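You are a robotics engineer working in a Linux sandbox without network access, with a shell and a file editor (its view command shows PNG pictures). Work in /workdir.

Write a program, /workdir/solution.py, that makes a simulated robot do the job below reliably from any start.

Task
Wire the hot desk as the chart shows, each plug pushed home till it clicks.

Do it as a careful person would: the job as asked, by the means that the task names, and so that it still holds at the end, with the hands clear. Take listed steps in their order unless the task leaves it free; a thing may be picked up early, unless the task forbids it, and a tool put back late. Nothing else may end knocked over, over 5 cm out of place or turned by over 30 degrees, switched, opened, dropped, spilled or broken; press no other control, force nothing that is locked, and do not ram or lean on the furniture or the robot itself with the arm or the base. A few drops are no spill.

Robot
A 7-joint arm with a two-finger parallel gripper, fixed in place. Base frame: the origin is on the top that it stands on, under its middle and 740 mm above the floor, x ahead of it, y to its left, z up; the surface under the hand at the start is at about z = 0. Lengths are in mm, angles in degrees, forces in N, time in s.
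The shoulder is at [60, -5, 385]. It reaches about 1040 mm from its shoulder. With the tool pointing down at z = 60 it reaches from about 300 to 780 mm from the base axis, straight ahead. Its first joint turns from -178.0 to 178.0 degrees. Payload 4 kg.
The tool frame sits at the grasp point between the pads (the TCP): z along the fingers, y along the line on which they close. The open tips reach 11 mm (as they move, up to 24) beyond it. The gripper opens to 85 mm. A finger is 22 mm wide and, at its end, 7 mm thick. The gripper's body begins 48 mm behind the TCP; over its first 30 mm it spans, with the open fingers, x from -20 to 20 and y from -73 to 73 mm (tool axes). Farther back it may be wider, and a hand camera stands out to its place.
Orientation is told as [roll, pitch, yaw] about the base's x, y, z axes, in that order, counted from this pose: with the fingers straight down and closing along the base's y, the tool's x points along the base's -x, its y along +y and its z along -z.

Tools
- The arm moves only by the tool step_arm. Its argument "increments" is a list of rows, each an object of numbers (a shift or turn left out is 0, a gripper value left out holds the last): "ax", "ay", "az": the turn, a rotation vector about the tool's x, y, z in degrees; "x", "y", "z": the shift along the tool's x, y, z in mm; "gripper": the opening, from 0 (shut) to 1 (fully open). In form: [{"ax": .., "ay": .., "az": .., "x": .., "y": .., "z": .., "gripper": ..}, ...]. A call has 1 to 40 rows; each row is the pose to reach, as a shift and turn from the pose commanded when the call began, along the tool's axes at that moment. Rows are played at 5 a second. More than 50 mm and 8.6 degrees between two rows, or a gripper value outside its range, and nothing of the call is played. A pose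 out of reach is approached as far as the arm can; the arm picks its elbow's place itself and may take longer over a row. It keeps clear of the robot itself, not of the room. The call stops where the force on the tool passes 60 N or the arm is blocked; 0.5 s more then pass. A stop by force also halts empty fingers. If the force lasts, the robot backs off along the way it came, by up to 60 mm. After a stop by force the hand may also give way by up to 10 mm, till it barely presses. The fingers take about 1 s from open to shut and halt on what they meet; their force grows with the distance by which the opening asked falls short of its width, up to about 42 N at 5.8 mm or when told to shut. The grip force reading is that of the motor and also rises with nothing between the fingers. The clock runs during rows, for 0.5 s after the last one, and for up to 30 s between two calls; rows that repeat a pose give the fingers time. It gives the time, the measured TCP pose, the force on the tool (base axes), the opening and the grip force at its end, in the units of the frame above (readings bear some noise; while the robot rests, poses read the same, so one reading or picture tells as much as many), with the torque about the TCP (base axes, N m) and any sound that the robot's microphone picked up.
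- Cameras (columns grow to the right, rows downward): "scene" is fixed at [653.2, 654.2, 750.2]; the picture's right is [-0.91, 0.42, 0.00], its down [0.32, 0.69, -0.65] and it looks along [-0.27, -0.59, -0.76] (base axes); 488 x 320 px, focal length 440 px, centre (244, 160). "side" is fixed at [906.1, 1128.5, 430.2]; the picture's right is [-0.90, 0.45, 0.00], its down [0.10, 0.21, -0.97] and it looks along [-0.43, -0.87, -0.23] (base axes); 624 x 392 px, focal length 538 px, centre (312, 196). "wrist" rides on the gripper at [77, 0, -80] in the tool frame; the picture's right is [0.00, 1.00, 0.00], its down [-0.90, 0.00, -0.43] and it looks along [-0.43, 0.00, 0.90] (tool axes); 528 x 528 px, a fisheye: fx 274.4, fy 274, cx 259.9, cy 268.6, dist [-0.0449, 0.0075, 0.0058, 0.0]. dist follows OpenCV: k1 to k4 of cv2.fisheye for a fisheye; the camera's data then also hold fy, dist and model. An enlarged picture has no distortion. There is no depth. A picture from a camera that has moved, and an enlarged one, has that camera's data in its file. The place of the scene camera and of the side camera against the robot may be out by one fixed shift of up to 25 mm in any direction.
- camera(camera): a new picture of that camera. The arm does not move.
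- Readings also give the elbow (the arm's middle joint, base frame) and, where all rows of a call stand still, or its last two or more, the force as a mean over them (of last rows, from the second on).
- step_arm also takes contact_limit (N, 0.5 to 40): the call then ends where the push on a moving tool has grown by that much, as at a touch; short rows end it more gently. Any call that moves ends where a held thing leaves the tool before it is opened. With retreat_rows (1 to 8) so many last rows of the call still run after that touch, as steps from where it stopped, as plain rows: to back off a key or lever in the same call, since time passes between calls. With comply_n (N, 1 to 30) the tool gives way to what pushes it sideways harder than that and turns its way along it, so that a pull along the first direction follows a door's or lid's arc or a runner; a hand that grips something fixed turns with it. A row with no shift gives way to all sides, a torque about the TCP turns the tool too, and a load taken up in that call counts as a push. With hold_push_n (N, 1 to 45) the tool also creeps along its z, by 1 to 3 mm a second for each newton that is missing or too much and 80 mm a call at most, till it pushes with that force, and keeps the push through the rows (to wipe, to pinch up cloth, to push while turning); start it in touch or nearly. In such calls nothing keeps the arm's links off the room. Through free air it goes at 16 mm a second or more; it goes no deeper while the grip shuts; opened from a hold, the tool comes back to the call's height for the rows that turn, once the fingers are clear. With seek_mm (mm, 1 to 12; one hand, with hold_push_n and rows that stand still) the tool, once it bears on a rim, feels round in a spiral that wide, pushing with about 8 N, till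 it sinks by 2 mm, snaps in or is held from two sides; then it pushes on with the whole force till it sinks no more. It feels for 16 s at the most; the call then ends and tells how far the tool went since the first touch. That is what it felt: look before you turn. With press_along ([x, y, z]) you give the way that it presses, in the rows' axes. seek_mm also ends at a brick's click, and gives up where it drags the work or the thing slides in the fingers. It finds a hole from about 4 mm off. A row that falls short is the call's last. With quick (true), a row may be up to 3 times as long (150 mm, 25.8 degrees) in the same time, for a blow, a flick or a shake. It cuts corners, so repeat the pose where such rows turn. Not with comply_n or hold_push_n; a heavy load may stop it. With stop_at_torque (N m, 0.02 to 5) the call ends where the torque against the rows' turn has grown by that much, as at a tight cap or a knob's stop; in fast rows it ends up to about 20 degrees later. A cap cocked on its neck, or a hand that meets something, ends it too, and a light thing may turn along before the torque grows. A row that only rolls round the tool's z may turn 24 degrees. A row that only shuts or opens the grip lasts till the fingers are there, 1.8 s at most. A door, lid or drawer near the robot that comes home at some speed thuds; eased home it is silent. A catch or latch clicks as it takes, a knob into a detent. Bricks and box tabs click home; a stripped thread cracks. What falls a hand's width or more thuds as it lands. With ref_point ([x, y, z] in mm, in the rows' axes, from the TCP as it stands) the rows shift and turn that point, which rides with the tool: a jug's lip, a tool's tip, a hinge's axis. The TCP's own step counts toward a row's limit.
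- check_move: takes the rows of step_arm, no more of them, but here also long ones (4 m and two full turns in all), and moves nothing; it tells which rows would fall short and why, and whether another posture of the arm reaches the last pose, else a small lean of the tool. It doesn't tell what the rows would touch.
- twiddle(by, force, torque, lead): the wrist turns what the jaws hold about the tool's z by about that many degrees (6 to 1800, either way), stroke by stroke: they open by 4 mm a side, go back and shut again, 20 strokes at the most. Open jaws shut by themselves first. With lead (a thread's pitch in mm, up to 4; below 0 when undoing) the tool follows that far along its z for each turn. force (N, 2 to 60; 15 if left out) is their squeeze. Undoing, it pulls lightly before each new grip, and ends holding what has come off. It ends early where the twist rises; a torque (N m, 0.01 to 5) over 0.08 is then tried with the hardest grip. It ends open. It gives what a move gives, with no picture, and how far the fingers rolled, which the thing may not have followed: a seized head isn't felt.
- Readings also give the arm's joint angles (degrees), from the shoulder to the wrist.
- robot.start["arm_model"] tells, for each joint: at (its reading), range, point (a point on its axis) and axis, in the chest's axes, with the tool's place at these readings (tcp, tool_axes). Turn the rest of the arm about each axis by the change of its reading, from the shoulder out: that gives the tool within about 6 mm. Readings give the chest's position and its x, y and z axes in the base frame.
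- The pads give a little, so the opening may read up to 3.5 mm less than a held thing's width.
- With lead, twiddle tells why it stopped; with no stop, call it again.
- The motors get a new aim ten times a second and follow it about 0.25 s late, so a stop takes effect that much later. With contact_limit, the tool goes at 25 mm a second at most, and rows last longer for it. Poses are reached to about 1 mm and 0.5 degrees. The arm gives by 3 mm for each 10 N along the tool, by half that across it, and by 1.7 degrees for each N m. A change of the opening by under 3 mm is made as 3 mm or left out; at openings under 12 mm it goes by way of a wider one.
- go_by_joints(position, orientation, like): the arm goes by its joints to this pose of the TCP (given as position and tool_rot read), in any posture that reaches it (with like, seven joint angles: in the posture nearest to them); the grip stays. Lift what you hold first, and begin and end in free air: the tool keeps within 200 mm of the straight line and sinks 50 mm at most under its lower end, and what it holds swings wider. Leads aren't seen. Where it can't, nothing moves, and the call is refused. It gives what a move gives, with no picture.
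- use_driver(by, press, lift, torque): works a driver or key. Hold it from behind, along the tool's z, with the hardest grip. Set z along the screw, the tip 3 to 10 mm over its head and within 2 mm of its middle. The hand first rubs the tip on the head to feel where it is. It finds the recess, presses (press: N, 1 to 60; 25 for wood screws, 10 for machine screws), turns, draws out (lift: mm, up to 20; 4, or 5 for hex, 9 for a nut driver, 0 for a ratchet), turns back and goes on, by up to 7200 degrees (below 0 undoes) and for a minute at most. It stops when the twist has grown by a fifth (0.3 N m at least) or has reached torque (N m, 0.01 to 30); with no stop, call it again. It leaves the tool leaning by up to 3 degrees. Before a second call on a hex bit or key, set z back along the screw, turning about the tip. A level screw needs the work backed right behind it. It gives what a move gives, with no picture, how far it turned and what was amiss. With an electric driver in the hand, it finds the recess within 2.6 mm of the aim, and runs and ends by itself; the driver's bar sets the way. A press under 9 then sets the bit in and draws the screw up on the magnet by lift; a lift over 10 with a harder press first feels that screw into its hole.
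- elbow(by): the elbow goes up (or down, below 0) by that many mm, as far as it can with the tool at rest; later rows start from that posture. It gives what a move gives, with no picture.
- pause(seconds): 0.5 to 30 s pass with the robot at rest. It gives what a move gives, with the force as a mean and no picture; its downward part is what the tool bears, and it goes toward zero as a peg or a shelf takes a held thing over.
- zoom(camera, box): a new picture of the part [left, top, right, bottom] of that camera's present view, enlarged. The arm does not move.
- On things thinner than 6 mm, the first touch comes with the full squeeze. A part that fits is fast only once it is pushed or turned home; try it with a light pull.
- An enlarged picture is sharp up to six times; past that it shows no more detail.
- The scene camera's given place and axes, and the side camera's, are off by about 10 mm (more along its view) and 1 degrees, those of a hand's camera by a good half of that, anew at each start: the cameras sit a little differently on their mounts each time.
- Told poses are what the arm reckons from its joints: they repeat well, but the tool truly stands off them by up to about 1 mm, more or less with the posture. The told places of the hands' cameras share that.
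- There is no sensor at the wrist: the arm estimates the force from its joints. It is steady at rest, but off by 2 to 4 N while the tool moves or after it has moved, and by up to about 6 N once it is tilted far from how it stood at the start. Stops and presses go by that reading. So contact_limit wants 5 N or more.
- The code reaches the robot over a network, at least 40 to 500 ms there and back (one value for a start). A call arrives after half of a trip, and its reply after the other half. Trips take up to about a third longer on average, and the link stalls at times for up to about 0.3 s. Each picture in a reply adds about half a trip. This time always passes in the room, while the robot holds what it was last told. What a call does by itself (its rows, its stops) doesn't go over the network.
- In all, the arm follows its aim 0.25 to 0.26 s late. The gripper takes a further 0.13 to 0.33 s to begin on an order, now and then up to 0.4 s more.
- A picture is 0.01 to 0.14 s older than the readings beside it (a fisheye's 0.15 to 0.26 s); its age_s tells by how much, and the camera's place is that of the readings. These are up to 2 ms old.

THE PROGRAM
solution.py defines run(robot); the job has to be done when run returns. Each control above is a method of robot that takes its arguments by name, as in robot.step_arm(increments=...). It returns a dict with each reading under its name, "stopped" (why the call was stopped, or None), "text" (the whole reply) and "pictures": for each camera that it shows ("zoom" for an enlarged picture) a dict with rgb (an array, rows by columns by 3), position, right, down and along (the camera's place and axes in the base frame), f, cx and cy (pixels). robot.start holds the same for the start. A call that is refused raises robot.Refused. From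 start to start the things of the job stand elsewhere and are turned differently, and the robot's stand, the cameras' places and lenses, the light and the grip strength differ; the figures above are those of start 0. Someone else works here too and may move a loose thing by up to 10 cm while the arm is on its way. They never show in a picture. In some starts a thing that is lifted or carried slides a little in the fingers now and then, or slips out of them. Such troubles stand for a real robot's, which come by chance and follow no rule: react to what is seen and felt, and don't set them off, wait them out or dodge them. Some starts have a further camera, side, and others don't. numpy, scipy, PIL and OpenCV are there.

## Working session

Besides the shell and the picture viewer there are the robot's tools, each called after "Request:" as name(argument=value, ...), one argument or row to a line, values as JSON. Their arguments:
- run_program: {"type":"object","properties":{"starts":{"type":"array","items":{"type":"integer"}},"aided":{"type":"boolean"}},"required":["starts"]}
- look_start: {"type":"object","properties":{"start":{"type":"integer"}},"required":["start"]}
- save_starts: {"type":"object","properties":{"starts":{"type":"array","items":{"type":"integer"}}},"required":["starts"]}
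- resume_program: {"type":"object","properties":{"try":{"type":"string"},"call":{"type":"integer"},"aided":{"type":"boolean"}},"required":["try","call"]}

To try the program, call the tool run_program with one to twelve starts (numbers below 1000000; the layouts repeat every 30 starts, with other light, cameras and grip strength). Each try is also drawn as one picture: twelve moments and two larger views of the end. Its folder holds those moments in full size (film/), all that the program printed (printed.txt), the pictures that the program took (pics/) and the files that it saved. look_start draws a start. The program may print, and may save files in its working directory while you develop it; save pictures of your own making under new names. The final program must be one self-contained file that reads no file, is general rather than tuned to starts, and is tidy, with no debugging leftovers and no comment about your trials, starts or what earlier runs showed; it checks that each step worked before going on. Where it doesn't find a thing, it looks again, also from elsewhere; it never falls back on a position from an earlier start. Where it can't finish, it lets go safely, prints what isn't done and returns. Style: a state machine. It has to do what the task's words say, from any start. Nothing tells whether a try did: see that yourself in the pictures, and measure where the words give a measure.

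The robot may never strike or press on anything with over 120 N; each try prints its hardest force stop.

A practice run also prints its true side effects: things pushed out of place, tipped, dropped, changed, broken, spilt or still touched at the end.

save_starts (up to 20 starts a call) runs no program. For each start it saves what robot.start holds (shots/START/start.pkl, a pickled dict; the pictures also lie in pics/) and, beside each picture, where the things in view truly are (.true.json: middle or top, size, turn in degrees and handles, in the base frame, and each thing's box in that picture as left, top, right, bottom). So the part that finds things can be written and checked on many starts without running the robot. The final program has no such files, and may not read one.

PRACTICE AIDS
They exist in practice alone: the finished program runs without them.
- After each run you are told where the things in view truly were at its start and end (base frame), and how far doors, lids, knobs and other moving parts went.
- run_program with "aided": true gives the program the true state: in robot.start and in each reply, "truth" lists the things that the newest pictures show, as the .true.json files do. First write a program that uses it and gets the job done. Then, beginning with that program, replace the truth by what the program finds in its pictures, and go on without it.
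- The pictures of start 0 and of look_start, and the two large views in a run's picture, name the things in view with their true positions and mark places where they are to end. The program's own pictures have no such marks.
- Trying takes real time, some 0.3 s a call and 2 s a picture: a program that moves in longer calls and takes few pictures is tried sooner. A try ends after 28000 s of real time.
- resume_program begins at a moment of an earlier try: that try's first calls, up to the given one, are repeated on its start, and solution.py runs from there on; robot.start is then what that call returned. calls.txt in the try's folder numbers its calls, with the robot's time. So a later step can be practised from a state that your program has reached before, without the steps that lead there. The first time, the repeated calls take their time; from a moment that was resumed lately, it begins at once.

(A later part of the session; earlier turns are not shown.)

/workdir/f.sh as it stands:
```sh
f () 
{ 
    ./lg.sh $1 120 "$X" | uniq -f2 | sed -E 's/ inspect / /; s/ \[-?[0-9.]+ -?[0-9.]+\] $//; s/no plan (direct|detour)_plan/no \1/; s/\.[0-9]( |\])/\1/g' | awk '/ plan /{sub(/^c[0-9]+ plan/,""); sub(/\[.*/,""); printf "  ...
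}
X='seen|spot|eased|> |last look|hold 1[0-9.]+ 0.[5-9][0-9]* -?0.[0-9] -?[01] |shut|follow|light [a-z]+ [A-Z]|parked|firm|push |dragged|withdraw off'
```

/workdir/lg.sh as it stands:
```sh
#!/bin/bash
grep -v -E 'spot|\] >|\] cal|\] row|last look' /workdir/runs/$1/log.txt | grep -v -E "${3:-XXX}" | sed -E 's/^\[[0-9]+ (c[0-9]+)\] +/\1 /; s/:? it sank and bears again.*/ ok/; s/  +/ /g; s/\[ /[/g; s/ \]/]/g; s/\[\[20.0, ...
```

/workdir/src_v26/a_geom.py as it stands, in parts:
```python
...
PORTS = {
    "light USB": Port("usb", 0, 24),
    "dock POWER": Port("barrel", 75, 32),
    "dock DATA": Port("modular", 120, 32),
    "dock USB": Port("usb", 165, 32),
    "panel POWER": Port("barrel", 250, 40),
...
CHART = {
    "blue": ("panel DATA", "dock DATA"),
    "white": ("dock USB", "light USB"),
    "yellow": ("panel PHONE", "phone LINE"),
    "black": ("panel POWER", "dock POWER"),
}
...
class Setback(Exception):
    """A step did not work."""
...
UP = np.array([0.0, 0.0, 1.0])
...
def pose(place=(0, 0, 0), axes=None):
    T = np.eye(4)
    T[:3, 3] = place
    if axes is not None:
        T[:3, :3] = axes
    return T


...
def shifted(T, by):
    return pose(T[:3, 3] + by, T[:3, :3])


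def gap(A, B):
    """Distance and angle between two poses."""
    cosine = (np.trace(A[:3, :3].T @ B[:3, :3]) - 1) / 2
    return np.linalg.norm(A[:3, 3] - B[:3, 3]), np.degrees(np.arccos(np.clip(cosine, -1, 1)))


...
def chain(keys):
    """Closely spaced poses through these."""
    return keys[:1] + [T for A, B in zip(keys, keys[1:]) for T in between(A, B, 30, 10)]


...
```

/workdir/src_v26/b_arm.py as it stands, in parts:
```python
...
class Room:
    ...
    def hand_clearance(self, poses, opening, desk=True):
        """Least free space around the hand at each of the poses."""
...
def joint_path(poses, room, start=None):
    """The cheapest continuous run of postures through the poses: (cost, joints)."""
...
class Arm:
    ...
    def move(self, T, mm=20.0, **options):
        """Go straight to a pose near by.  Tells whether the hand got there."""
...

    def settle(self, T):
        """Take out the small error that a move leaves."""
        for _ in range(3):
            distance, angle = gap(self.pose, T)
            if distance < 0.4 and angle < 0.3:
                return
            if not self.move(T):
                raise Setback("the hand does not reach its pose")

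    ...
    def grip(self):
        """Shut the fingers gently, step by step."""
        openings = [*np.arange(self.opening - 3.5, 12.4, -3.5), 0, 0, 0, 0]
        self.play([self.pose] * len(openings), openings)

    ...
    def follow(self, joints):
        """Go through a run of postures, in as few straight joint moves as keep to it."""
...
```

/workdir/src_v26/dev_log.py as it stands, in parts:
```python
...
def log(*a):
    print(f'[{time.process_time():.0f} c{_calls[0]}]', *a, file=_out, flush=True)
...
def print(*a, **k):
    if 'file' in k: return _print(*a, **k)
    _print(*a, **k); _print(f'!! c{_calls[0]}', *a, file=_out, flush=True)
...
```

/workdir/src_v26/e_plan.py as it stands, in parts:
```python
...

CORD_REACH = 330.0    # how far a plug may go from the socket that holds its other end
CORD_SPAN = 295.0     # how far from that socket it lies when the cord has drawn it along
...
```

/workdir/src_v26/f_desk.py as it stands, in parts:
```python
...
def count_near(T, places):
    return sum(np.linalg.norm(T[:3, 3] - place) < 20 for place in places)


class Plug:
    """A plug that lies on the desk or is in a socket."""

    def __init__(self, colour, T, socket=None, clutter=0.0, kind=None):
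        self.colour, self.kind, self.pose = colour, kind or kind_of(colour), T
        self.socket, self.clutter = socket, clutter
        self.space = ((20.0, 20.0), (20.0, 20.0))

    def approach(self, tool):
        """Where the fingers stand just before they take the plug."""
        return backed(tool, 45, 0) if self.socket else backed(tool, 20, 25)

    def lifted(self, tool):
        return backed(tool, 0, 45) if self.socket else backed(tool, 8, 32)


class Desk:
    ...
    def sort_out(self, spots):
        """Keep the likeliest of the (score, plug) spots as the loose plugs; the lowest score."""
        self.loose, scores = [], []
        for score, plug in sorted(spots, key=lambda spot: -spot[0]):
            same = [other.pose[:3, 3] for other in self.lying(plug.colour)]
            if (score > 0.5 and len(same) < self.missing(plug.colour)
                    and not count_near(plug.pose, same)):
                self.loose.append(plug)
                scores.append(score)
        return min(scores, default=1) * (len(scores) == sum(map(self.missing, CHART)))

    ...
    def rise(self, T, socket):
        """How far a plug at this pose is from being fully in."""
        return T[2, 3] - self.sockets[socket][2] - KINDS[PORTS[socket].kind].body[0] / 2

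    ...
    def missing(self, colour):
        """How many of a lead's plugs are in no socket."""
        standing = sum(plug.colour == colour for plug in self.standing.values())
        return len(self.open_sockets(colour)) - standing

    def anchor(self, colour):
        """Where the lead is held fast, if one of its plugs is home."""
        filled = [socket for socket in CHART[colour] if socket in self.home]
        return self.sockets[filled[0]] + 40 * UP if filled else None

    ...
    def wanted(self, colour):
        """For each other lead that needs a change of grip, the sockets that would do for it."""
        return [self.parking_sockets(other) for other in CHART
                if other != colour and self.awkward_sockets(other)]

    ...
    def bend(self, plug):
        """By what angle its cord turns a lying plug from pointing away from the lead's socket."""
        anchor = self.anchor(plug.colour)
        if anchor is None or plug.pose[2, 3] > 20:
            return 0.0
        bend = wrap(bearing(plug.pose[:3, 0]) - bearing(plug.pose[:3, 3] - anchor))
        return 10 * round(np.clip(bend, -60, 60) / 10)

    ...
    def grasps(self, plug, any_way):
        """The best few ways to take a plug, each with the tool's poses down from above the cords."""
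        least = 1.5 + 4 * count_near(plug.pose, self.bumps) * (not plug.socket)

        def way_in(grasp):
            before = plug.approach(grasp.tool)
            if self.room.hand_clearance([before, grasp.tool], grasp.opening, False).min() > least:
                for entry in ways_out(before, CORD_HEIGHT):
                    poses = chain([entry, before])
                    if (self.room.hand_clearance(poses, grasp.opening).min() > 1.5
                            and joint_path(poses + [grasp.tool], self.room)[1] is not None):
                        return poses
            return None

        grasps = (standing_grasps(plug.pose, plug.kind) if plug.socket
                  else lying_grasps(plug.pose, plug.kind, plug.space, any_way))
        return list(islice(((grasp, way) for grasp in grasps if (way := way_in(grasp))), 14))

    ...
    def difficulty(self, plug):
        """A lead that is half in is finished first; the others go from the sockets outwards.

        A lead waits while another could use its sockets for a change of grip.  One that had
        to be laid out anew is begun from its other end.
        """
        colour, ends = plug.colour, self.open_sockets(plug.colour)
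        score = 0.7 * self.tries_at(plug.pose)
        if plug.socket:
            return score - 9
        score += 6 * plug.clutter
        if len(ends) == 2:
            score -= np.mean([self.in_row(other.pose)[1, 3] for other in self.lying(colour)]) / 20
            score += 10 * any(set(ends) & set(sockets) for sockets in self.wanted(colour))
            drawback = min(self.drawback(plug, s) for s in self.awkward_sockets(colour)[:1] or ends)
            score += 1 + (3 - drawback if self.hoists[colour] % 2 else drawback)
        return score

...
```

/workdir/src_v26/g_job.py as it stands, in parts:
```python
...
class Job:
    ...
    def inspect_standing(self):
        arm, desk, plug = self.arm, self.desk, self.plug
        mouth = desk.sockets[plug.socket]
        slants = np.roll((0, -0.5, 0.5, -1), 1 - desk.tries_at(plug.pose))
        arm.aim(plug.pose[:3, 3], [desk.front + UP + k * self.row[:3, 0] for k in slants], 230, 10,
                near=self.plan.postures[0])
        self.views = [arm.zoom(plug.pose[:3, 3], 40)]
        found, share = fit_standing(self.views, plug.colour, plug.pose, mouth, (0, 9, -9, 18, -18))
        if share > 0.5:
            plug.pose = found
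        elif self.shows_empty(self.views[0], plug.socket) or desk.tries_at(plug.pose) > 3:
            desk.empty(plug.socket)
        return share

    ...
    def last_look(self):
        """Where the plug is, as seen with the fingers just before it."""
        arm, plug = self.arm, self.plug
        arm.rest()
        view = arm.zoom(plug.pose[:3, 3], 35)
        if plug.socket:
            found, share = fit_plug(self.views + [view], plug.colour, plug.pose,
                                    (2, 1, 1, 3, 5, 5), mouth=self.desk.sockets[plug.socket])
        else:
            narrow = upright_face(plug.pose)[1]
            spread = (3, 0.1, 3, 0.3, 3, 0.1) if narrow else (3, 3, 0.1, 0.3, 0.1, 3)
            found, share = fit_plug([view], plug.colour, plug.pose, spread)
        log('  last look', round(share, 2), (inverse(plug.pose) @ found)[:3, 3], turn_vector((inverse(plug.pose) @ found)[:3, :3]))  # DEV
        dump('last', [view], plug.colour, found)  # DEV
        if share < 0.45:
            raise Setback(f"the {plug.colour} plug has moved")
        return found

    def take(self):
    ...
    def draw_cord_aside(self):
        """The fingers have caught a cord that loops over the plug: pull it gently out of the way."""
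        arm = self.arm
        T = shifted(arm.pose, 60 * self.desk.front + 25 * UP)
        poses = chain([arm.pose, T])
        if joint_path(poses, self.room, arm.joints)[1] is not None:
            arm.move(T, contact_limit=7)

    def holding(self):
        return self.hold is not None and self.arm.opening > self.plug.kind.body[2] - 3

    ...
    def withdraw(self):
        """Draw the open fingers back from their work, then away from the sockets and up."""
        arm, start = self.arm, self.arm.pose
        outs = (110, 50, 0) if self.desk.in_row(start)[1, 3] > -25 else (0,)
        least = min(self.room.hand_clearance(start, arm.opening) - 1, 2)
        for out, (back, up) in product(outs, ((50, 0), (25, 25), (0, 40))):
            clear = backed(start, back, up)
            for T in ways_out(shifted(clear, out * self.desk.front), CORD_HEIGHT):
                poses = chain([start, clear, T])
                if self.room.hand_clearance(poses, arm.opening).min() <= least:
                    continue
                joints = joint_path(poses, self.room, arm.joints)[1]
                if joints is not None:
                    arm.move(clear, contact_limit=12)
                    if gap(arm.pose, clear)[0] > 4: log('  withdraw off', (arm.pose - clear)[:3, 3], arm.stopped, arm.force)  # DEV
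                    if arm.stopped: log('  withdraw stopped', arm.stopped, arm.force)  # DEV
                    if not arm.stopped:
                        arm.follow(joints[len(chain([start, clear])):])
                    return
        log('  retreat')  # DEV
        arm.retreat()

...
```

```bash
cd /workdir; python3 - <<'E'
import re
def sub(f,a,b):
    s=open(f).read(); assert s.count(a)==1,(f,a,s.count(a)); open(f,'w').write(s.replace(a,b))
sub('src/f_desk.py','''        least = 1.5 + 4 * count_near(plug.pose, self.bumps) * (not plug.socket)
''','''        least = 1.5 - 2.5 * any_way if plug.socket else 1.5 + 4 * count_near(plug.pose, self.bumps)
''')
sub('src/f_desk.py','''            score += 10 * any(set(ends) & set(sockets) for sockets in self.wanted(colour))
''','''            score += 10 * any(set(ends) & set(sockets) or all(is_under(colour, s) for s in sockets)
                              for sockets in self.wanted(colour))
''')
sub('src/f_desk.py','''        A lead waits while another could use its sockets for a change of grip.  One that had
        to be laid out anew is begun from its other end.
''','''        A lead waits while it would fill or overarch the sockets that another could use for a
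        change of grip.  One that had to be laid out anew is begun from its other end.
''')
sub('src/f_desk.py','''class Plug:
''','''def is_under(colour, socket):
    """Whether a socket lies between the two that a lead joins."""
    first, second = sorted(PORTS[end].along for end in CHART[colour])
    return first < PORTS[socket].along < second


class Plug:
''')
sub('src/f_desk.py','''            if (score > 0.5 and len(same) < self.missing(plug.colour)
                    and not count_near(plug.pose, same)):
''','''            anchor = self.anchor(plug.colour)
            if (score > 0.5 and len(same) < self.missing(plug.colour)
                    and not count_near(plug.pose, same)
                    and (anchor is None or np.linalg.norm(plug.pose[:3, 3] - anchor) < CORD_LENGTH)):
''')
sub('src/e_plan.py','''CORD_REACH = 330.0 ''','''CORD_LENGTH = 385.0
CORD_REACH = 330.0 ''')
sub('src/g_job.py','''            plug.pose = found
        elif self.shows''','''            plug.pose = shifted(found, max(0, -desk.rise(found, plug.socket)) * UP)
        elif self.shows''')
sub('src/g_job.py','''        if share < 0.45:
            raise Setback(f"the {plug.colour} plug has moved")
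        return found
''','''        if share < 0.45:
            raise Setback(f"the {plug.colour} plug has moved")
        return found
''')
sub('src/g_job.py','''                joints = joint_path(poses, self.room, arm.joints)[1]
                if joints is not None:
                    arm.move(clear, contact_limit=12)
                    if gap(arm.pose, clear)[0] > 4: log('  withdraw off', (arm.pose - clear)[:3, 3], arm.stopped, arm.force)  # DEV
                    if arm.stopped: log('  withdraw stopped', arm.stopped, arm.force)  # DEV
                    if not arm.stopped:
                        arm.follow(joints[len(chain([start, clear])):])
                    return
''','''                if joint_path(poses, self.room, arm.joints)[1] is not None:
                    arm.ease_to(clear)
                    arm.ease_to(T)
                    return
''')
sub('src/b_arm.py','''    def settle(self, T):
''','''    def ease_to(self, T):
        """Go to a pose with a light touch, and side-step a cord that holds the hand back."""
        start = self.pose
        if self.move(T, contact_limit=8) or not self.stopped:
            if gap(self.pose, T)[0] > 6: log('  ease short', (self.pose - T)[:3, 3], self.joints)  # DEV
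            return
        log('  ease held', gap(start, self.pose), gap(start, T), self.force, self.sounds[-1:])  # DEV
        back = (start - self.pose)[:3, 3]
        slack = shifted(self.pose, back * min(1, 12 / max(np.linalg.norm(back), 1)))
        for aside in np.array([(0, 0), (0, 20), (0, -20), (20, 0), (-20, 0)]) @ T[:3, :2].T:
            way = [shifted(slack, aside), shifted(T, aside)]
            if not aside.any() or self.room.hand_clearance(chain(way), self.opening).min() > 2:
                self.move(way[0], contact_limit=12)
                if self.move(way[1], contact_limit=8) or not self.stopped:
                    log('  ease free', aside @ T[:3, :3])  # DEV
                    return
                log('  ease held again', aside @ T[:3, :3], gap(self.pose, way[1])[0], self.force)  # DEV

    def settle(self, T):
''')
E
grep -h -B0 'spot' runs/03[479]*/log.txt | wc -l; python3 - <<'E'
# farthest true distance of a lying plug from its lead's anchor, from the inspect logs
import glob,re,numpy as np
al={'light USB':0,'dock POWER':75,'dock DATA':120,'dock USB':165,'panel POWER':250,'panel DATA':300,'panel PHONE':350,'phone LINE':502}
D=[]
for f in glob.glob('/workdir/runs/03[479]*/log.txt'):
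    home={}; cur=None
    for l in open(f):
        m=re.search(r'inspect (\w+)  ([\d.]+) \[ *([-\d.]+) +([-\d.]+)',l)
        if m:
            cur=m[1]
            if cur in home and float(m[2])>.5: D.append(np.linalg.norm([float(m[3])-al[home[cur]],float(m[4]),70]))
        m=re.search(r'inspect (\w+) \w+ [A-Z]',l)
        if m: cur=m[1]
        m=re.search(r"plan \('([^']*)', True",l)
        if m: goal=m[1]
        if 'eased, open' in l and cur not in home: home[cur]=goal if 'parked' not in prev2 else None
        if 'eased, open' in l and home[cur] is None: del home[cur]
        if 'HOIST' in l or 'loose' in l or '!!' in l: home={}
        if 'parked' in l: prev2=l
        if '> insert' in l: prev2=''
print(np.percentile(D,[50,90,99,100]),len(D))
E
```

```text
3053
[283.05426582 312.39796928 337.58893139 339.12100053] 194
```

```bash
cd /workdir; sed -i 's/^CORD_LENGTH = 385.0/CORD_LENGTH = 365.0   # no plug of a lead gets farther than this from the other one/' src/e_plan.py; ./build.sh; cp -r src src_v27
```

```text
2329 solution.py
```

Request:
run_program(
  starts=[282,312,342,275,271,281,276,286,297,263,260,268],
)

```text
start 282: the program ran to its end; ended at 1686 s after 731 calls; force stops 0; side effects: none; picture: runs/044_start282/film.png
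truly, at the start (base frame, mm): blue lead middle [293.0, 143.0, 3.0]; blue plug middle [443.0, 279.0, 7.0], turned -48.0 degrees; blue plug middle [143.0, 7.0, 7.0], turned 132.0 degrees; white lead middle [403.0, 158.0, 2.0]; white plug middle [534.0, 310.0, 5.0], turned -41.0 degrees; white plug middle [273.0, 5.0, 5.0], turned 139.0 degrees; yellow lead middle [324.0, 10.0, 3.0]; yellow plug middle [467.0, 154.0, 7.0], turned -45.0 degrees; yellow plug middle [181.0, -133.0, 7.0], turned 135.0 degrees; black lead middle [343.0, -23.0, 3.0]; black plug middle [480.0, 122.0, 6.0], turned -43.0 degrees; black plug middle [205.0, -169.0, 6.0], turned 137.0 degrees; wiring chart middle [651.0, -83.0, 140.0], turned -142.0 degrees
truly, at the end (base frame, mm): blue lead middle [527.0, -1.0, 76.0]; blue plug middle [552.0, 78.0, 44.0], turned 45.0 degrees; blue plug middle [424.0, -50.0, 52.0], turned 45.0 degrees; white lead middle [603.0, 79.0, 133.0]; white plug middle [637.0, 163.0, 38.0], turned 45.0 degrees; white plug middle [520.0, 46.0, 45.0], turned 45.0 degrees; yellow lead middle [308.0, -137.0, 55.0]; yellow plug middle [389.0, -85.0, 52.0], turned 45.0 degrees; yellow plug middle [281.0, -193.0, 42.0], turned 46.0 degrees; black lead middle [528.0, 30.0, 78.0]; black plug middle [584.0, 110.0, 45.0], turned -135.0 degrees; black plug middle [460.0, -14.0, 53.0], turned 45.0 degrees
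take: the fingers met something beside the yellow plug
take: the yellow plug has shifted far in the fingers
All plugs are home.

start 312: the program ran to its end; ended at 1732 s after 819 calls; force stops 1, the hardest at 130 N; side effects: none; picture: runs/044_start312/film.png
truly, at the start (base frame, mm): blue lead middle [293.0, 143.0, 3.0]; blue plug middle [443.0, 279.0, 7.0], turned -48.0 degrees; blue plug middle [143.0, 7.0, 7.0], turned 132.0 degrees; white lead middle [403.0, 158.0, 2.0]; white plug middle [534.0, 310.0, 5.0], turned -41.0 degrees; white plug middle [273.0, 5.0, 5.0], turned 139.0 degrees; yellow lead middle [324.0, 10.0, 3.0]; yellow plug middle [467.0, 154.0, 7.0], turned -45.0 degrees; yellow plug middle [181.0, -133.0, 7.0], turned 135.0 degrees; black lead middle [343.0, -23.0, 3.0]; black plug middle [480.0, 123.0, 6.0], turned -43.0 degrees; black plug middle [205.0, -169.0, 6.0], turned 137.0 degrees; wiring chart middle [651.0, -83.0, 140.0], turned -142.0 degrees; thumb nut middle [658.0, 354.0, 7.0], turned 45.0 degrees; corner brush middle [606.0, 405.0, 11.0], turned 45.0 degrees; axle plate middle [746.0, 322.0, 14.0], turned -45.0 degrees
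truly, at the end (base frame, mm): blue lead middle [509.0, 16.0, 66.0]; blue plug middle [552.0, 78.0, 44.0], turned -135.0 degrees; blue plug middle [424.0, -50.0, 52.0], turned 45.0 degrees; white lead middle [603.0, 81.0, 133.0]; white plug middle [637.0, 163.0, 38.0], turned 45.0 degrees; white plug middle [520.0, 46.0, 46.0], turned 45.0 degrees; yellow lead middle [364.0, -142.0, 102.0]; yellow plug middle [389.0, -85.0, 52.0], turned 45.0 degrees; yellow plug middle [281.0, -192.0, 42.0], turned -134.0 degrees; black lead middle [520.0, 9.0, 78.0]; black plug middle [583.0, 110.0, 45.0], turned -135.0 degrees; black plug middle [460.0, -14.0, 53.0], turned 45.0 degrees
take: the yellow plug has shifted far in the fingers
take: the blue plug does not come up
inspect: the blue plug does not show clearly
All plugs are home.

start 342: the program ran to its end; ended at 3637 s after 1768 calls; force stops 0; side effects: none; picture: runs/044_start342/film.png
truly, at the start (base frame, mm): blue lead middle [293.0, 143.0, 3.0]; blue plug middle [443.0, 279.0, 7.0], turned -48.0 degrees; blue plug middle [143.0, 7.0, 7.0], turned 132.0 degrees; white lead middle [403.0, 158.0, 2.0]; white plug middle [534.0, 310.0, 5.0], turned -41.0 degrees; white plug middle [273.0, 5.0, 5.0], turned 139.0 degrees; yellow lead middle [324.0, 10.0, 3.0]; yellow plug middle [467.0, 154.0, 7.0], turned -45.0 degrees; yellow plug middle [181.0, -133.0, 7.0], turned 135.0 degrees; black lead middle [343.0, -23.0, 3.0]; black plug middle [480.0, 122.0, 6.0], turned -43.0 degrees; black plug middle [205.0, -169.0, 6.0], turned 137.0 degrees; wiring chart middle [651.0, -83.0, 140.0], turned -142.0 degrees
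truly, at the end (base frame, mm): blue lead middle [524.0, -1.0, 67.0]; blue plug middle [552.0, 78.0, 44.0], turned 45.0 degrees; blue plug middle [424.0, -50.0, 52.0], turned 45.0 degrees; white lead middle [610.0, 103.0, 135.0]; white plug middle [637.0, 163.0, 38.0], turned 45.0 degrees; white plug middle [520.0, 46.0, 46.0], turned 45.0 degrees; yellow lead middle [346.0, -137.0, 70.0]; yellow plug middle [281.0, -193.0, 42.0], turned -134.0 degrees; yellow plug middle [389.0, -85.0, 52.0], turned -135.0 degrees; black lead middle [535.0, 26.0, 80.0]; black plug middle [583.0, 109.0, 45.0], turned -135.0 degrees; black plug middle [460.0, -14.0, 53.0], turned 46.0 degrees
take: the fingers met something beside the yellow plug
take: the fingers met something beside the yellow plug
The yellow plug has come loose from panel PHONE.
take: the yellow plug has shifted far in the fingers
take: the fingers met something beside the yellow plug
drag: the hand does not reach its pose
drag: the hand does not reach its pose
drag: the hand does not reach its pose
take: the yellow plug has slipped out
carry: the arm was held up on its way (the held thing left the tool; the commanded pose is now the measured one)
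All plugs are home.

start 275: the program ran to its end; ended at 1387 s after 742 calls; force stops 0; side effects: none; picture: runs/044_start275/film.png
truly, at the start (base frame, mm): blue lead middle [560.0, 111.0, 3.0]; blue plug middle [358.0, 102.0, 7.0], turned 92.0 degrees; blue plug middle [762.0, 119.0, 7.0], turned -88.0 degrees; white lead middle [501.0, 218.0, 2.0]; white plug middle [301.0, 228.0, 5.0], turned 87.0 degrees; white plug middle [701.0, 207.0, 5.0], turned -93.0 degrees; yellow lead middle [704.0, 242.0, 3.0]; yellow plug middle [503.0, 263.0, 7.0], turned 84.0 degrees; yellow plug middle [905.0, 220.0, 7.0], turned -96.0 degrees; black lead middle [683.0, 318.0, 3.0]; black plug middle [482.0, 326.0, 6.0], turned 88.0 degrees; black plug middle [883.0, 310.0, 6.0], turned -92.0 degrees
truly, at the end (base frame, mm): blue lead middle [512.0, 404.0, 143.0]; blue plug middle [405.0, 385.0, 44.0], turned 180.0 degrees; blue plug middle [585.0, 385.0, 52.0], turned -180.0 degrees; white lead middle [368.0, 429.0, 127.0]; white plug middle [285.0, 385.0, 38.0], turned 180.0 degrees; white plug middle [450.0, 385.0, 46.0], turned -180.0 degrees; yellow lead middle [678.0, 415.0, 90.0]; yellow plug middle [634.0, 384.0, 53.0], turned 180.0 degrees; yellow plug middle [787.0, 385.0, 42.0], turned 180.0 degrees; black lead middle [472.0, 373.0, 69.0]; black plug middle [360.0, 385.0, 45.0], turned -90.0 degrees; black plug middle [535.0, 385.0, 53.0], turned 179.0 degrees
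The black plug has come loose from dock POWER.
The black plug has come loose from panel POWER.
All plugs are home.

start 271: the program ran to its end; ended at 3253 s after 1465 calls; force stops 0; side effects: none; picture: runs/044_start271/film.png
truly, at the start (base frame, mm): blue lead middle [495.0, 217.0, 3.0]; blue plug middle [297.0, 255.0, 7.0], turned 79.0 degrees; blue plug middle [694.0, 178.0, 7.0], turned -101.0 degrees; white lead middle [464.0, 267.0, 2.0]; white plug middle [267.0, 305.0, 5.0], turned 79.0 degrees; white plug middle [661.0, 228.0, 5.0], turned -101.0 degrees; yellow lead middle [717.0, 301.0, 3.0]; yellow plug middle [518.0, 265.0, 7.0], turned 99.0 degrees; yellow plug middle [916.0, 340.0, 7.0], turned -79.0 degrees; black lead middle [585.0, 314.0, 3.0]; black plug middle [384.0, 322.0, 6.0], turned 88.0 degrees; black plug middle [785.0, 302.0, 7.0], turned -95.0 degrees; wiring chart middle [526.0, 581.0, 140.0], turned -3.0 degrees; axle plate middle [95.0, 440.0, 14.0], turned 90.0 degrees; plate rest middle [95.0, 395.0, 5.0], turned 0.0 degrees; axle plate middle [95.0, 350.0, 14.0], turned 90.0 degrees
truly, at the end (base frame, mm): blue lead middle [518.0, 428.0, 117.0]; blue plug middle [405.0, 385.0, 44.0], turned -180.0 degrees; blue plug middle [585.0, 385.0, 52.0], turned -180.0 degrees; white lead middle [369.0, 354.0, 42.0]; white plug middle [446.0, 385.0, 48.0], turned 0.0 degrees; white plug middle [284.0, 385.0, 38.0], turned 2.0 degrees; yellow lead middle [737.0, 339.0, 84.0]; yellow plug middle [635.0, 385.0, 52.0], turned 180.0 degrees; yellow plug middle [787.0, 385.0, 42.0], turned 0.0 degrees; black lead middle [488.0, 368.0, 68.0]; black plug middle [535.0, 385.0, 54.0], turned -178.0 degrees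; black plug middle [360.0, 385.0, 46.0], turned -179.0 degrees
push_home: the white plug does not click into light USB
take: the fingers did not close on the yellow plug alone
take: the fingers did not close on the yellow plug alone
inspect: the yellow plug does not show clearly
insert: something is in the way above panel SPARE
All plugs are home.

start 281: the program ran to its end; ended at 2484 s after 1163 calls; force stops 0; side effects: none; picture: runs/044_start281/film.png
truly, at the start (base frame, mm): blue lead middle [525.0, 248.0, 3.0]; blue plug middle [678.0, 381.0, 7.0], turned -49.0 degrees; blue plug middle [371.0, 118.0, 7.0], turned 131.0 degrees; white lead middle [331.0, 168.0, 2.0]; white plug middle [442.0, 335.0, 5.0], turned -34.0 degrees; white plug middle [220.0, 1.0, 5.0], turned 146.0 degrees; yellow lead middle [338.0, 18.0, 5.0]; yellow plug middle [411.0, 206.0, 8.0], turned -10.0 degrees; yellow plug middle [236.0, -156.0, 7.0], turned 150.0 degrees; black lead middle [435.0, 61.0, 3.0]; black plug middle [573.0, 206.0, 6.0], turned -44.0 degrees; black plug middle [297.0, -85.0, 6.0], turned 137.0 degrees; wiring chart middle [681.0, -50.0, 140.0], turned -138.0 degrees
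truly, at the end (base frame, mm): blue lead middle [595.0, 52.0, 129.0]; blue plug middle [623.0, 148.0, 44.0], turned 46.0 degrees; blue plug middle [495.0, 21.0, 52.0], turned 47.0 degrees; white lead middle [693.0, 173.0, 124.0]; white plug middle [708.0, 233.0, 38.0], turned 46.0 degrees; white plug middle [591.0, 116.0, 46.0], turned 45.0 degrees; yellow lead middle [390.0, -55.0, 60.0]; yellow plug middle [460.0, -14.0, 52.0], turned -136.0 degrees; yellow plug middle [352.0, -122.0, 42.0], turned 46.0 degrees; black lead middle [634.0, 75.0, 102.0]; black plug middle [654.0, 180.0, 45.0], turned -44.0 degrees; black plug middle [530.0, 56.0, 53.0], turned 46.0 degrees
insert: something is in the way above light USB
insert: the white plug has shifted far in the fingers
The white plug has come loose from light USB.
The blue plug has come loose from dock DATA.
The white plug has come loose from light USB.
The black plug has come loose from dock POWER.
The blue plug has come loose from dock DATA.
The white plug has come loose from dock USB.
The black plug has come loose from panel POWER.
The blue plug has come loose from panel DATA.
The yellow plug has come loose from panel PHONE.
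The yellow plug has come loose from phone LINE.
All plugs are home.

start 276: the program ran to its end; ended at 1478 s after 780 calls; force stops 1, the hardest at 60 N; side effects: none; picture: runs/044_start276/film.png
truly, at the start (base frame, mm): blue lead middle [264.0, 147.0, 3.0]; blue plug middle [383.0, 311.0, 7.0], turned -36.0 degrees; blue plug middle [145.0, -16.0, 7.0], turned 144.0 degrees; white lead middle [430.0, 214.0, 2.0]; white plug middle [546.0, 377.0, 5.0], turned -35.0 degrees; white plug middle [313.0, 50.0, 5.0], turned 145.0 degrees; yellow lead middle [350.0, 5.0, 3.0]; yellow plug middle [477.0, 162.0, 7.0], turned -39.0 degrees; yellow plug middle [222.0, -153.0, 7.0], turned 141.0 degrees; black lead middle [461.0, 91.0, 3.0]; black plug middle [597.0, 238.0, 6.0], turned -44.0 degrees; black plug middle [333.0, -64.0, 6.0], turned 143.0 degrees; corner brush middle [641.0, 440.0, 11.0], turned 45.0 degrees; thumb nut middle [693.0, 389.0, 7.0], turned 45.0 degrees
truly, at the end (base frame, mm): blue lead middle [486.0, 29.0, 73.0]; blue plug middle [459.0, -14.0, 52.0], turned 45.0 degrees; blue plug middle [587.0, 113.0, 44.0], turned 45.0 degrees; white lead middle [628.0, 98.0, 125.0]; white plug middle [671.0, 198.0, 39.0], turned 46.0 degrees; white plug middle [555.0, 81.0, 46.0], turned 45.0 degrees; yellow lead middle [399.0, -149.0, 82.0]; yellow plug middle [424.0, -51.0, 53.0], turned 45.0 degrees; yellow plug middle [316.0, -157.0, 42.0], turned 45.0 degrees; black lead middle [564.0, 68.0, 69.0]; black plug middle [619.0, 145.0, 45.0], turned -45.0 degrees; black plug middle [495.0, 21.0, 53.0], turned 135.0 degrees
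insert: the yellow plug does not find panel DATA
carry: the arm was held up on its way (None)
carry: the arm was held up on its way (the held thing left the tool; the commanded pose is now the measured one)
take: the fingers did not close on the white plug alone
take: the fingers did not close on the white plug alone
All plugs are home.

start 286: the program ran to its end; ended at 1330 s after 671 calls; force stops 0; side effects: none; picture: runs/044_start286/film.png
truly, at the start (base frame, mm): blue lead middle [277.0, 181.0, 3.0]; blue plug middle [391.0, 348.0, 7.0], turned -34.0 degrees; blue plug middle [162.0, 14.0, 7.0], turned 146.0 degrees; white lead middle [402.0, 140.0, 2.0]; white plug middle [553.0, 270.0, 5.0], turned -49.0 degrees; white plug middle [249.0, 11.0, 5.0], turned 131.0 degrees; yellow lead middle [301.0, -16.0, 3.0]; yellow plug middle [367.0, 175.0, 7.0], turned -8.0 degrees; yellow plug middle [200.0, -191.0, 7.0], turned 147.0 degrees; black lead middle [452.0, 63.0, 3.0]; black plug middle [592.0, 206.0, 6.0], turned -44.0 degrees; black plug middle [311.0, -81.0, 6.0], turned 136.0 degrees; corner brush middle [641.0, 440.0, 11.0], turned 45.0 degrees; thumb nut middle [693.0, 389.0, 7.0], turned 45.0 degrees
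truly, at the end (base frame, mm): blue lead middle [524.0, 14.0, 136.0]; blue plug middle [587.0, 113.0, 44.0], turned 45.0 degrees; blue plug middle [460.0, -14.0, 52.0], turned 45.0 degrees; white lead middle [647.0, 106.0, 123.0]; white plug middle [672.0, 198.0, 38.0], turned 45.0 degrees; white plug middle [555.0, 81.0, 46.0], turned 45.0 degrees; yellow lead middle [354.0, -117.0, 65.0]; yellow plug middle [424.0, -50.0, 52.0], turned 45.0 degrees; yellow plug middle [317.0, -157.0, 42.0], turned -135.0 degrees; black lead middle [533.0, 51.0, 83.0]; black plug middle [495.0, 21.0, 53.0], turned 44.0 degrees; black plug middle [619.0, 145.0, 45.0], turned 45.0 degrees
take: the black plug has shifted far in the fingers
All plugs are home.

start 297: the program ran to its end; ended at 1433 s after 709 calls; force stops 0; side effects: none; picture: runs/044_start297/film.png
truly, at the start (base frame, mm): blue lead middle [427.0, 168.0, 4.0]; blue plug middle [605.0, 265.0, 7.0], turned -59.0 degrees; blue plug middle [251.0, 67.0, 7.0], turned 123.0 degrees; white lead middle [429.0, 206.0, 2.0]; white plug middle [572.0, 344.0, 5.0], turned -47.0 degrees; white plug middle [312.0, 47.0, 5.0], turned 150.0 degrees; yellow lead middle [312.0, 86.0, 3.0]; yellow plug middle [436.0, 244.0, 7.0], turned -43.0 degrees; yellow plug middle [196.0, -80.0, 7.0], turned 143.0 degrees; black lead middle [409.0, 30.0, 3.0]; black plug middle [557.0, 167.0, 6.0], turned -47.0 degrees; black plug middle [262.0, -106.0, 6.0], turned 133.0 degrees; wiring chart middle [636.0, -119.0, 140.0], turned -142.0 degrees; thumb nut middle [693.0, 389.0, 7.0], turned 45.0 degrees; corner brush middle [641.0, 440.0, 11.0], turned 45.0 degrees; axle plate middle [781.0, 357.0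, 14.0], turned -45.0 degrees
truly, at the end (base frame, mm): blue lead middle [513.0, 71.0, 80.0]; blue plug middle [460.0, -14.0, 51.0], turned 45.0 degrees; blue plug middle [587.0, 113.0, 44.0], turned 44.0 degrees; white lead middle [580.0, 135.0, 61.0]; white plug middle [672.0, 198.0, 38.0], turned 44.0 degrees; white plug middle [555.0, 81.0, 46.0], turned 45.0 degrees; yellow lead middle [361.0, -73.0, 71.0]; yellow plug middle [424.0, -49.0, 52.0], turned 45.0 degrees; yellow plug middle [317.0, -157.0, 42.0], turned -135.0 degrees; black lead middle [526.0, 57.0, 69.0]; black plug middle [495.0, 21.0, 54.0], turned 44.0 degrees; black plug middle [619.0, 144.0, 46.0], turned 45.0 degrees
insert: the white plug has shifted far in the fingers
insert: the blue plug has shifted far in the fingers
All plugs are home.

start 263: the program ran to its end; ended at 1444 s after 761 calls; force stops 0; side effects: none; picture: runs/044_start263/film.png
truly, at the start (base frame, mm): blue lead middle [479.0, 43.0, 4.0]; blue plug middle [607.0, 196.0, 7.0], turned -46.0 degrees; blue plug middle [334.0, -89.0, 7.0], turned 118.0 degrees; white lead middle [426.0, 109.0, 2.0]; white plug middle [579.0, 239.0, 5.0], turned -50.0 degrees; white plug middle [273.0, -20.0, 5.0], turned 130.0 degrees; yellow lead middle [376.0, 4.0, 4.0]; yellow plug middle [522.0, 138.0, 7.0], turned -57.0 degrees; yellow plug middle [241.0, -145.0, 7.0], turned 133.0 degrees; black lead middle [398.0, 19.0, 3.0]; black plug middle [571.0, 113.0, 6.0], turned -52.0 degrees; black plug middle [236.0, -91.0, 6.0], turned 136.0 degrees; wiring chart middle [762.0, -50.0, 140.0], turned -133.0 degrees; corner brush middle [712.0, 440.0, 11.0], turned 45.0 degrees; thumb nut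 middle [764.0, 389.0, 7.0], turned 45.0 degrees
truly, at the end (base frame, mm): blue lead middle [618.0, 0.0, 88.0]; blue plug middle [658.0, 113.0, 44.0], turned 45.0 degrees; blue plug middle [529.0, -15.0, 53.0], turned 45.0 degrees; white lead middle [716.0, 108.0, 127.0]; white plug middle [743.0, 198.0, 38.0], turned 45.0 degrees; white plug middle [627.0, 81.0, 46.0], turned 45.0 degrees; yellow lead middle [422.0, -120.0, 67.0]; yellow plug middle [495.0, -50.0, 52.0], turned -135.0 degrees; yellow plug middle [388.0, -157.0, 42.0], turned -135.0 degrees; black lead middle [656.0, 57.0, 139.0]; black plug middle [690.0, 145.0, 45.0], turned 45.0 degrees; black plug middle [567.0, 20.0, 54.0], turned 44.0 degrees
All plugs are home.

start 260: the program ran to its end; ended at 1229 s after 579 calls; force stops 0; side effects: none; picture: runs/044_start260/film.png
truly, at the start (base frame, mm): blue lead middle [634.0, 101.0, 3.0]; blue plug middle [432.0, 84.0, 7.0], turned 102.0 degrees; blue plug middle [835.0, 91.0, 7.0], turned -95.0 degrees; white lead middle [546.0, 161.0, 2.0]; white plug middle [354.0, 105.0, 5.0], turned 105.0 degrees; white plug middle [739.0, 215.0, 5.0], turned -74.0 degrees; yellow lead middle [734.0, 264.0, 3.0]; yellow plug middle [532.0, 266.0, 7.0], turned 90.0 degrees; yellow plug middle [937.0, 263.0, 7.0], turned -90.0 degrees; black lead middle [534.0, 302.0, 3.0]; black plug middle [335.0, 276.0, 6.0], turned 97.0 degrees; black plug middle [733.0, 328.0, 6.0], turned -83.0 degrees; wiring chart middle [457.0, 610.0, 140.0], turned 1.0 degrees; thumb nut middle [135.0, 265.0, 7.0], turned 180.0 degrees; corner brush middle [135.0, 192.0, 11.0], turned 180.0 degrees
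truly, at the end (base frame, mm): blue lead middle [520.0, 414.0, 132.0]; blue plug middle [405.0, 385.0, 44.0], turned 180.0 degrees; blue plug middle [585.0, 385.0, 52.0], turned -180.0 degrees; white lead middle [369.0, 434.0, 122.0]; white plug middle [285.0, 385.0, 38.0], turned -180.0 degrees; white plug middle [450.0, 385.0, 46.0], turned 180.0 degrees; yellow lead middle [724.0, 422.0, 137.0]; yellow plug middle [635.0, 385.0, 51.0], turned 179.0 degrees; yellow plug middle [787.0, 385.0, 42.0], turned 180.0 degrees; black lead middle [448.0, 445.0, 103.0]; black plug middle [360.0, 385.0, 45.0], turned 90.0 degrees; black plug middle [535.0, 385.0, 53.0], turned -180.0 degrees
All plugs are home.

start 268: the program ran to its end; ended at 1241 s after 647 calls; force stops 0; side effects: none; picture: runs/044_start268/film.png
truly, at the start (base frame, mm): blue lead middle [533.0, 198.0, 3.0]; blue plug middle [337.0, 250.0, 7.0], turned 75.0 degrees; blue plug middle [725.0, 136.0, 7.0], turned -104.0 degrees; white lead middle [510.0, 175.0, 4.0]; white plug middle [316.0, 129.0, 5.0], turned 103.0 degrees; white plug middle [705.0, 220.0, 5.0], turned -77.0 degrees; yellow lead middle [706.0, 294.0, 4.0]; yellow plug middle [507.0, 265.0, 7.0], turned 94.0 degrees; yellow plug middle [906.0, 325.0, 7.0], turned -83.0 degrees; black lead middle [624.0, 269.0, 3.0]; black plug middle [432.0, 314.0, 6.0], turned 86.0 degrees; black plug middle [817.0, 231.0, 6.0], turned -94.0 degrees; thumb nut middle [135.0, 265.0, 7.0], turned 180.0 degrees; corner brush middle [135.0, 192.0, 11.0], turned 180.0 degrees; axle plate middle [95.0, 350.0, 14.0], turned 90.0 degrees; plate rest middle [95.0, 395.0, 5.0], turned 0.0 degrees
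truly, at the end (base frame, mm): blue lead middle [514.0, 402.0, 143.0]; blue plug middle [405.0, 385.0, 44.0], turned 180.0 degrees; blue plug middle [585.0, 385.0, 52.0], turned -180.0 degrees; white lead middle [368.0, 427.0, 128.0]; white plug middle [285.0, 385.0, 38.0], turned 180.0 degrees; white plug middle [450.0, 385.0, 46.0], turned 180.0 degrees; yellow lead middle [708.0, 382.0, 90.0]; yellow plug middle [635.0, 384.0, 52.0], turned 2.0 degrees; yellow plug middle [788.0, 385.0, 42.0], turned 179.0 degrees; black lead middle [447.0, 424.0, 137.0]; black plug middle [360.0, 385.0, 45.0], turned -179.0 degrees; black plug middle [535.0, 385.0, 53.0], turned 180.0 degrees
All plugs are home.
```

```bash
cd /workdir; . ./f.sh; cp -r runs/044_start312 /tmp/ 2>/dev/null; grep -B14 -A8 'passed its limit' runs/044_start312/log.txt | grep -v spot | cut -c1-220; echo; grep -E 'seen|dock USB' runs/044_start271/log.txt | tail -32 | cut -c1-150; echo; grep -h 'ease ' runs/044*/log.txt | cut -c1-150 | head -60
```

```text
[94 c344] > insert
[95 c347]   hold 14.8 0.85 0.3 0 
[95 c349]   light dock DATA 8.0 [-0.37 -0.57]
[95 c350] > park
[95 c351]   parked 8.1
[95 c351] > release
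[95 c351]   eased [-0.69 -1.39  5.32] 8.1
[95 c352]   eased, open [ 1.12 -0.89 -0.4 ] 8.1
[95 c354] > choose
[95 c354] > inspect
[97 c357]   inspect blue dock DATA 0.95 [119.64  -0.13  50.76] 100 [-89.59  -0.08] [[20.0, 20.0], [20.0, 20.0]]
[99 c357]   plan ('panel DATA', True) [ 0.5   0.   -0.87]
[99 c357] > take
[100 c365]   last look 0.97 [ 0.06  0.45 -0.07] [ 0.01  1.   -0.24]
[100 c368]    stopped step_arm stopped in row 2: the force on the tool passed its limit at 130 N (the readings are from after the stop); the  [-2.5, -2.2, -7.2]
!! c368 take: the blue plug does not come up
[100 c368] > recover
[100 c371] > survey

[34 c213]   plan ('dock USB', True) [ 0.8  -0.16 -0.58]
[35 c237]   light dock USB 1.3 [ 0.4  -0.24]
[35 c242]   push dock USB 22 0 11.0 ['snap'] [ 0.19 -3.34]
[46 c334]   inspect white dock USB 1.0 [165.33  -0.04  45.  ] -144 [-89.64  -0.29] [[20.0, 20.0], [20.0, 20.0]]
[47 c364]   seen dock POWER 0 0.87 -0.2
[47 c365]   seen panel POWER None 0.91 -0.6
[67 c459]   plan ('dock USB', True) [ 0.8   0.22 -0.56]
[69 c495]   light dock USB 2.6 [ 1.06 -0.26]
[69 c499]   push dock USB 22 0 9.1 ['snap'] [ 1.04 -0.44]
[73 c524]   inspect white dock USB 1.0 [165.5   -0.36  45.  ] 153 [-88.08  -1.72] [[20.0, 20.0], [20.0, 20.0]]
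[74 c554]   seen dock POWER 0 1.0 -1.0
[74 c555]   seen panel POWER None 0.88 0.1
[94 c701]   plan ('dock USB', True) [ 0.89  0.01 -0.45]
[95 c733]   light dock USB -1.8 [-0.01 -0.23]
[96 c742]   light dock USB -3.1 [0.13 2.87]
[96 c751]   light dock USB 1.8 [ 0.1  -1.91]
[96 c756]   push dock USB 22 0 9.6 ['snap'] [-1.52  0.83]
[217 c1453]   seen light USB 0 0.97 -0.0
[217 c1454]   seen dock POWER None 0.94 -0.1
[217 c1455]   seen dock DATA None 0.93 0.1
[218 c1456]   seen dock USB None 0.63 -0.0
[218 c1459]   seen panel POWER 0 1.0 -0.9
[218 c1460]   seen panel DATA None 0.95 -1.1
[218 c1461]   seen panel PHONE None 0.95 -0.4
[218 c1464]   seen phone LINE 0 0.97 -1.2

[58 c397]   ease held (np.float64(33.76551495238893), np.float64(0.41240022549757077)) (np.float64(49.999999999999986), np.float64(0.0)) [ 3.3  2.6 -0
[58 c399]   ease held again [0. 0. 0.] 15.32030384467804 [4.4 1.5 0.3]
[58 c401]   ease free [-20.  -0.  -0.]
[24 c180]   ease short [-1.29 -1.28 -7.88] [ 37.5  68.7   3.5  56.6  30.1  31.8 119.8]
[43 c276]   ease held (np.float64(0.6164414002969041), np.float64(0.28581739266582196)) (np.float64(50.00000000000002), np.float64(0.0)) [ 0.9  1.4 -2
[43 c278]   ease free [0. 0. 0.]
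[35 c247]   ease short [ 2.36 -4.94 -3.79] [  -7.    61.8  -44.7  111.7 -127.5   -6.4   23.9]
[42 c311]   ease short [-0.22  0.05 -7.06] [  16.4   78.1  -55.7   72.2 -150.3  -73.8  115.1]
[48 c226]   ease short [ 2.52 10.07  1.5 ] [-16.8  51.  -36.7 105.5  29.1  35.2  54.2]
[177 c1085]   ease short [-3.25  0.27 -5.27] [  34.4   66.3   -2.4   62.4 -139.5  -53.9 -104.5]
[59 c379]   ease held (np.float64(44.002954446264184), np.float64(0.2236067750412148)) (np.float64(50.00000000000001), np.float64(0.0)) [ 0.5  0.7 -3.
[59 c381]   ease held again [0. 0. 0.] 6.638886198143562 [-1.5  0.5 -1.9]
[59 c383]   ease held again [-0. 20. -0.] 10.481543896429852 [-0.3  0.4 -3.6]
[59 c385]   ease held again [  0. -20.   0.] 6.453616264421173 [ 2.5 -2.3 -4.1]
[59 c387]   ease free [20.  0.  0.]
[59 c388]   ease held (np.float64(7.828793010419925), np.float64(1.2159923279032239)) (np.float64(88.74671672627285), np.float64(0.6765561331382921)) 
[59 c390]   ease held again [0. 0. 0.] 79.79996340190274 [ 0.  -1.3 -5.7]
[59 c392]   ease held again [-0. 20. -0.] 81.37983224442105 [-1.8  1.4 -6.8]
[59 c394]   ease held again [  0. -20.   0.] 77.46253597395757 [-0.4 -1.5 -2.3]
[59 c396]   ease free [20.  0.  0.]
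[131 c757]   ease short [ -0.5   -1.97 -19.5 ] [-10.8  38.2  -1.8 132.5   5.9  10.  138.5]
[137 c814]   ease short [ -2.35  -1.05 -22.99] [-11.6  38.5  -2.4 132.7   6.1   9.1 138.8]
[140 c842]   ease short [ -2.29  -0.89 -23.09] [-11.6  38.5  -2.5 132.8   6.2   9.  138.7]
[221 c1425]   ease short [-6.7  -6.13 -3.94] [11.3 54.3  1.1 91.6 19.8 64.9 20.5]
```

```bash
cd /workdir; grep -E 'seen|!!|heard|drift| plan ' runs/044_start281/log.txt | cut -c1-110 | tail -100
```

```text
[8 c54] drift [-0.2  -0.89  0.43] looks 7 n 41 9 miss 0.07 0.36 row [707.53 233.74  -0.96] -134.89
[12 c73]   plan ('panel POWER', True) [ 0.74  0.02 -0.67]
[17 c133]   plan ('dock POWER', True) [-0.71 -0.22 -0.67]
[20 c177]   no plan direct_plan yellow [602. -56.] 15
[26 c189]   plan (None, False) [ 0.71  0.39 -0.59]
[30 c227]   plan ('panel PHONE', False) [ 0.79 -0.2  -0.58]
[36 c267]   plan ('phone LINE', True) [ 0.49 -0.02 -0.87]
[42 c320]   plan ('panel PHONE', True) [-0.58 -0.55 -0.6 ]
[49 c375]   plan ('panel DATA', True) [ 0.8  -0.12 -0.59]
[54 c432]   plan ('dock DATA', True) [-0.59 -0.37 -0.71]
[60 c486]   plan ('light USB', True) [-0.8  -0.16 -0.57]
!! c523 insert: something is in the way above light USB
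[127 c551]   plan ('dock USB', True) [ 0.27 -0.61 -0.74]
[132 c612]   plan ('light USB', True) [-0.18 -0.68 -0.71]
!! c642 insert: the white plug has shifted far in the fingers
[144 c674]   plan ('light USB', True) [-0.35 -0.68 -0.64]
[146 c711]   seen light USB None 0.82 1.5
[146 c714]   seen light USB 0 0.94 2.4
[146 c717]   seen light USB -0.5 0.93 2.1
[147 c720]   seen light USB 0.5 0.87 2.0
!! c720 The white plug has come loose from light USB.
[147 c721]   seen dock POWER None 0.87 2.2
[147 c724]   seen dock POWER 0 1.0 1.8
[147 c727]   seen dock POWER -0.5 0.97 1.0
[147 c728]   seen dock DATA None 1.0 1.6
[148 c731]   seen dock DATA 0 1.0 1.5
[148 c734]   seen dock DATA -0.5 0.95 1.4
[148 c737]   seen dock DATA 0.5 0.95 1.4
!! c737 The blue plug has come loose from dock DATA.
[148 c738]   seen dock USB None 0.91 1.3
[148 c741]   seen dock USB 0 0.94 1.4
[149 c744]   seen dock USB -0.5 0.95 1.1
[149 c745]   seen panel POWER None 1.0 1.6
[149 c748]   seen panel POWER 0 0.97 -0.4
[149 c749]   seen panel DATA None 1.0 0.4
[149 c750]   seen panel PHONE None 1.0 1.3
[149 c753]   seen panel PHONE 0 1.0 0.1
[150 c758]   seen phone LINE 0 0.85 -0.0
[153 c771]   plan ('light USB', True) [-0.    0.53 -0.85]
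[155 c803]   plan ('dock DATA', True) [-0.    0.49 -0.87]
[155 c827]   seen light USB None 0.31 0.5
[156 c830]   seen light USB 0 0.94 3.8
[156 c833]   seen light USB -0.5 0.85 4.2
[156 c837]   seen light USB 0.5 0.97 4.2
!! c837 The white plug has come loose from light USB.
[156 c838]   seen dock POWER None 0.9 5.0
[156 c841]   seen dock POWER 0 1.0 4.3
[156 c844]   seen dock POWER -0.5 0.97 2.5
[157 c847]   seen dock POWER 0.5 0.91 3.6
!! c847 The black plug has come loose from dock POWER.
[157 c848]   seen dock DATA None 1.0 4.1
[157 c851]   seen dock DATA 0 0.97 3.2
[157 c854]   seen dock DATA -0.5 0.97 3.0
[157 c857]   seen dock DATA 0.5 0.93 3.8
!! c857 The blue plug has come loose from dock DATA.
[158 c858]   seen dock USB None 0.94 4.4
[158 c861]   seen dock USB 0 0.94 3.5
[158 c864]   seen dock USB -0.5 0.97 3.2
[158 c867]   seen dock USB 0.5 0.87 4.0
!! c867 The white plug has come loose from dock USB.
[158 c868]   seen panel POWER None 0.97 3.4
[159 c871]   seen panel POWER 0 1.0 3.5
[159 c874]   seen panel POWER -0.5 1.0 3.5
[159 c877]   seen panel POWER 0.5 0.91 3.7
!! c877 The black plug has come loose from panel POWER.
[159 c878]   seen panel DATA None 0.97 4.2
[159 c881]   seen panel DATA 0 1.0 2.3
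[160 c884]   seen panel DATA -0.5 0.97 2.7
[160 c888]   seen panel DATA 0.5 0.95 3.9
!! c888 The blue plug has come loose from panel DATA.
[160 c889]   seen panel PHONE None 0.97 4.3
[160 c893]   seen panel PHONE 0 0.97 3.0
[160 c896]   seen panel PHONE -0.5 0.97 2.7
[161 c901]   seen panel PHONE 0.5 0.93 4.0
!! c901 The yellow plug has come loose from panel PHONE.
[161 c906]   seen phone LINE 0 0.88 3.1
[161 c911]   seen phone LINE -0.5 0.92 2.7
!! c911 The yellow plug has come loose from phone LINE.
[164 c923]   plan ('dock POWER', True) [-0.01  0.49 -0.87]
[167 c953]   plan ('dock USB', True) [-0.01  0.51 -0.86]
[169 c983]   plan ('panel POWER', True) [-0.03  0.49 -0.87]
[171 c1007]   plan ('panel DATA', True) [-0.02  0.5  -0.87]
[174 c1031]   plan ('phone LINE', True) [ 0.5   0.01 -0.87]
[176 c1060]   plan ('light USB', True) [ 0.01  0.51 -0.86]
[179 c1092]   plan ('dock DATA', True) [-0.    0.51 -0.86]
[181 c1119]   plan ('panel PHONE', True) [ 0.24 -0.   -0.97]
[182 c1142]   seen light USB 0 0.89 2.5
[182 c1145]   seen light USB -0.5 0.97 2.1
[182 c1146]   seen dock POWER None 0.89 1.2
[182 c1147]   seen dock DATA None 0.42 2.1
[182 c1150]   seen dock DATA 0 1.0 1.3
[182 c1151]   seen dock USB None 0.92 1.8
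[183 c1152]   seen panel POWER None 0.95 2.0
[183 c1155]   seen panel DATA 0 1.0 -0.0
[183 c1156]   seen panel PHONE None 0.97 0.3
[183 c1161]   seen phone LINE 0 0.94 -0.3
!! c1163 All plugs are home.
```

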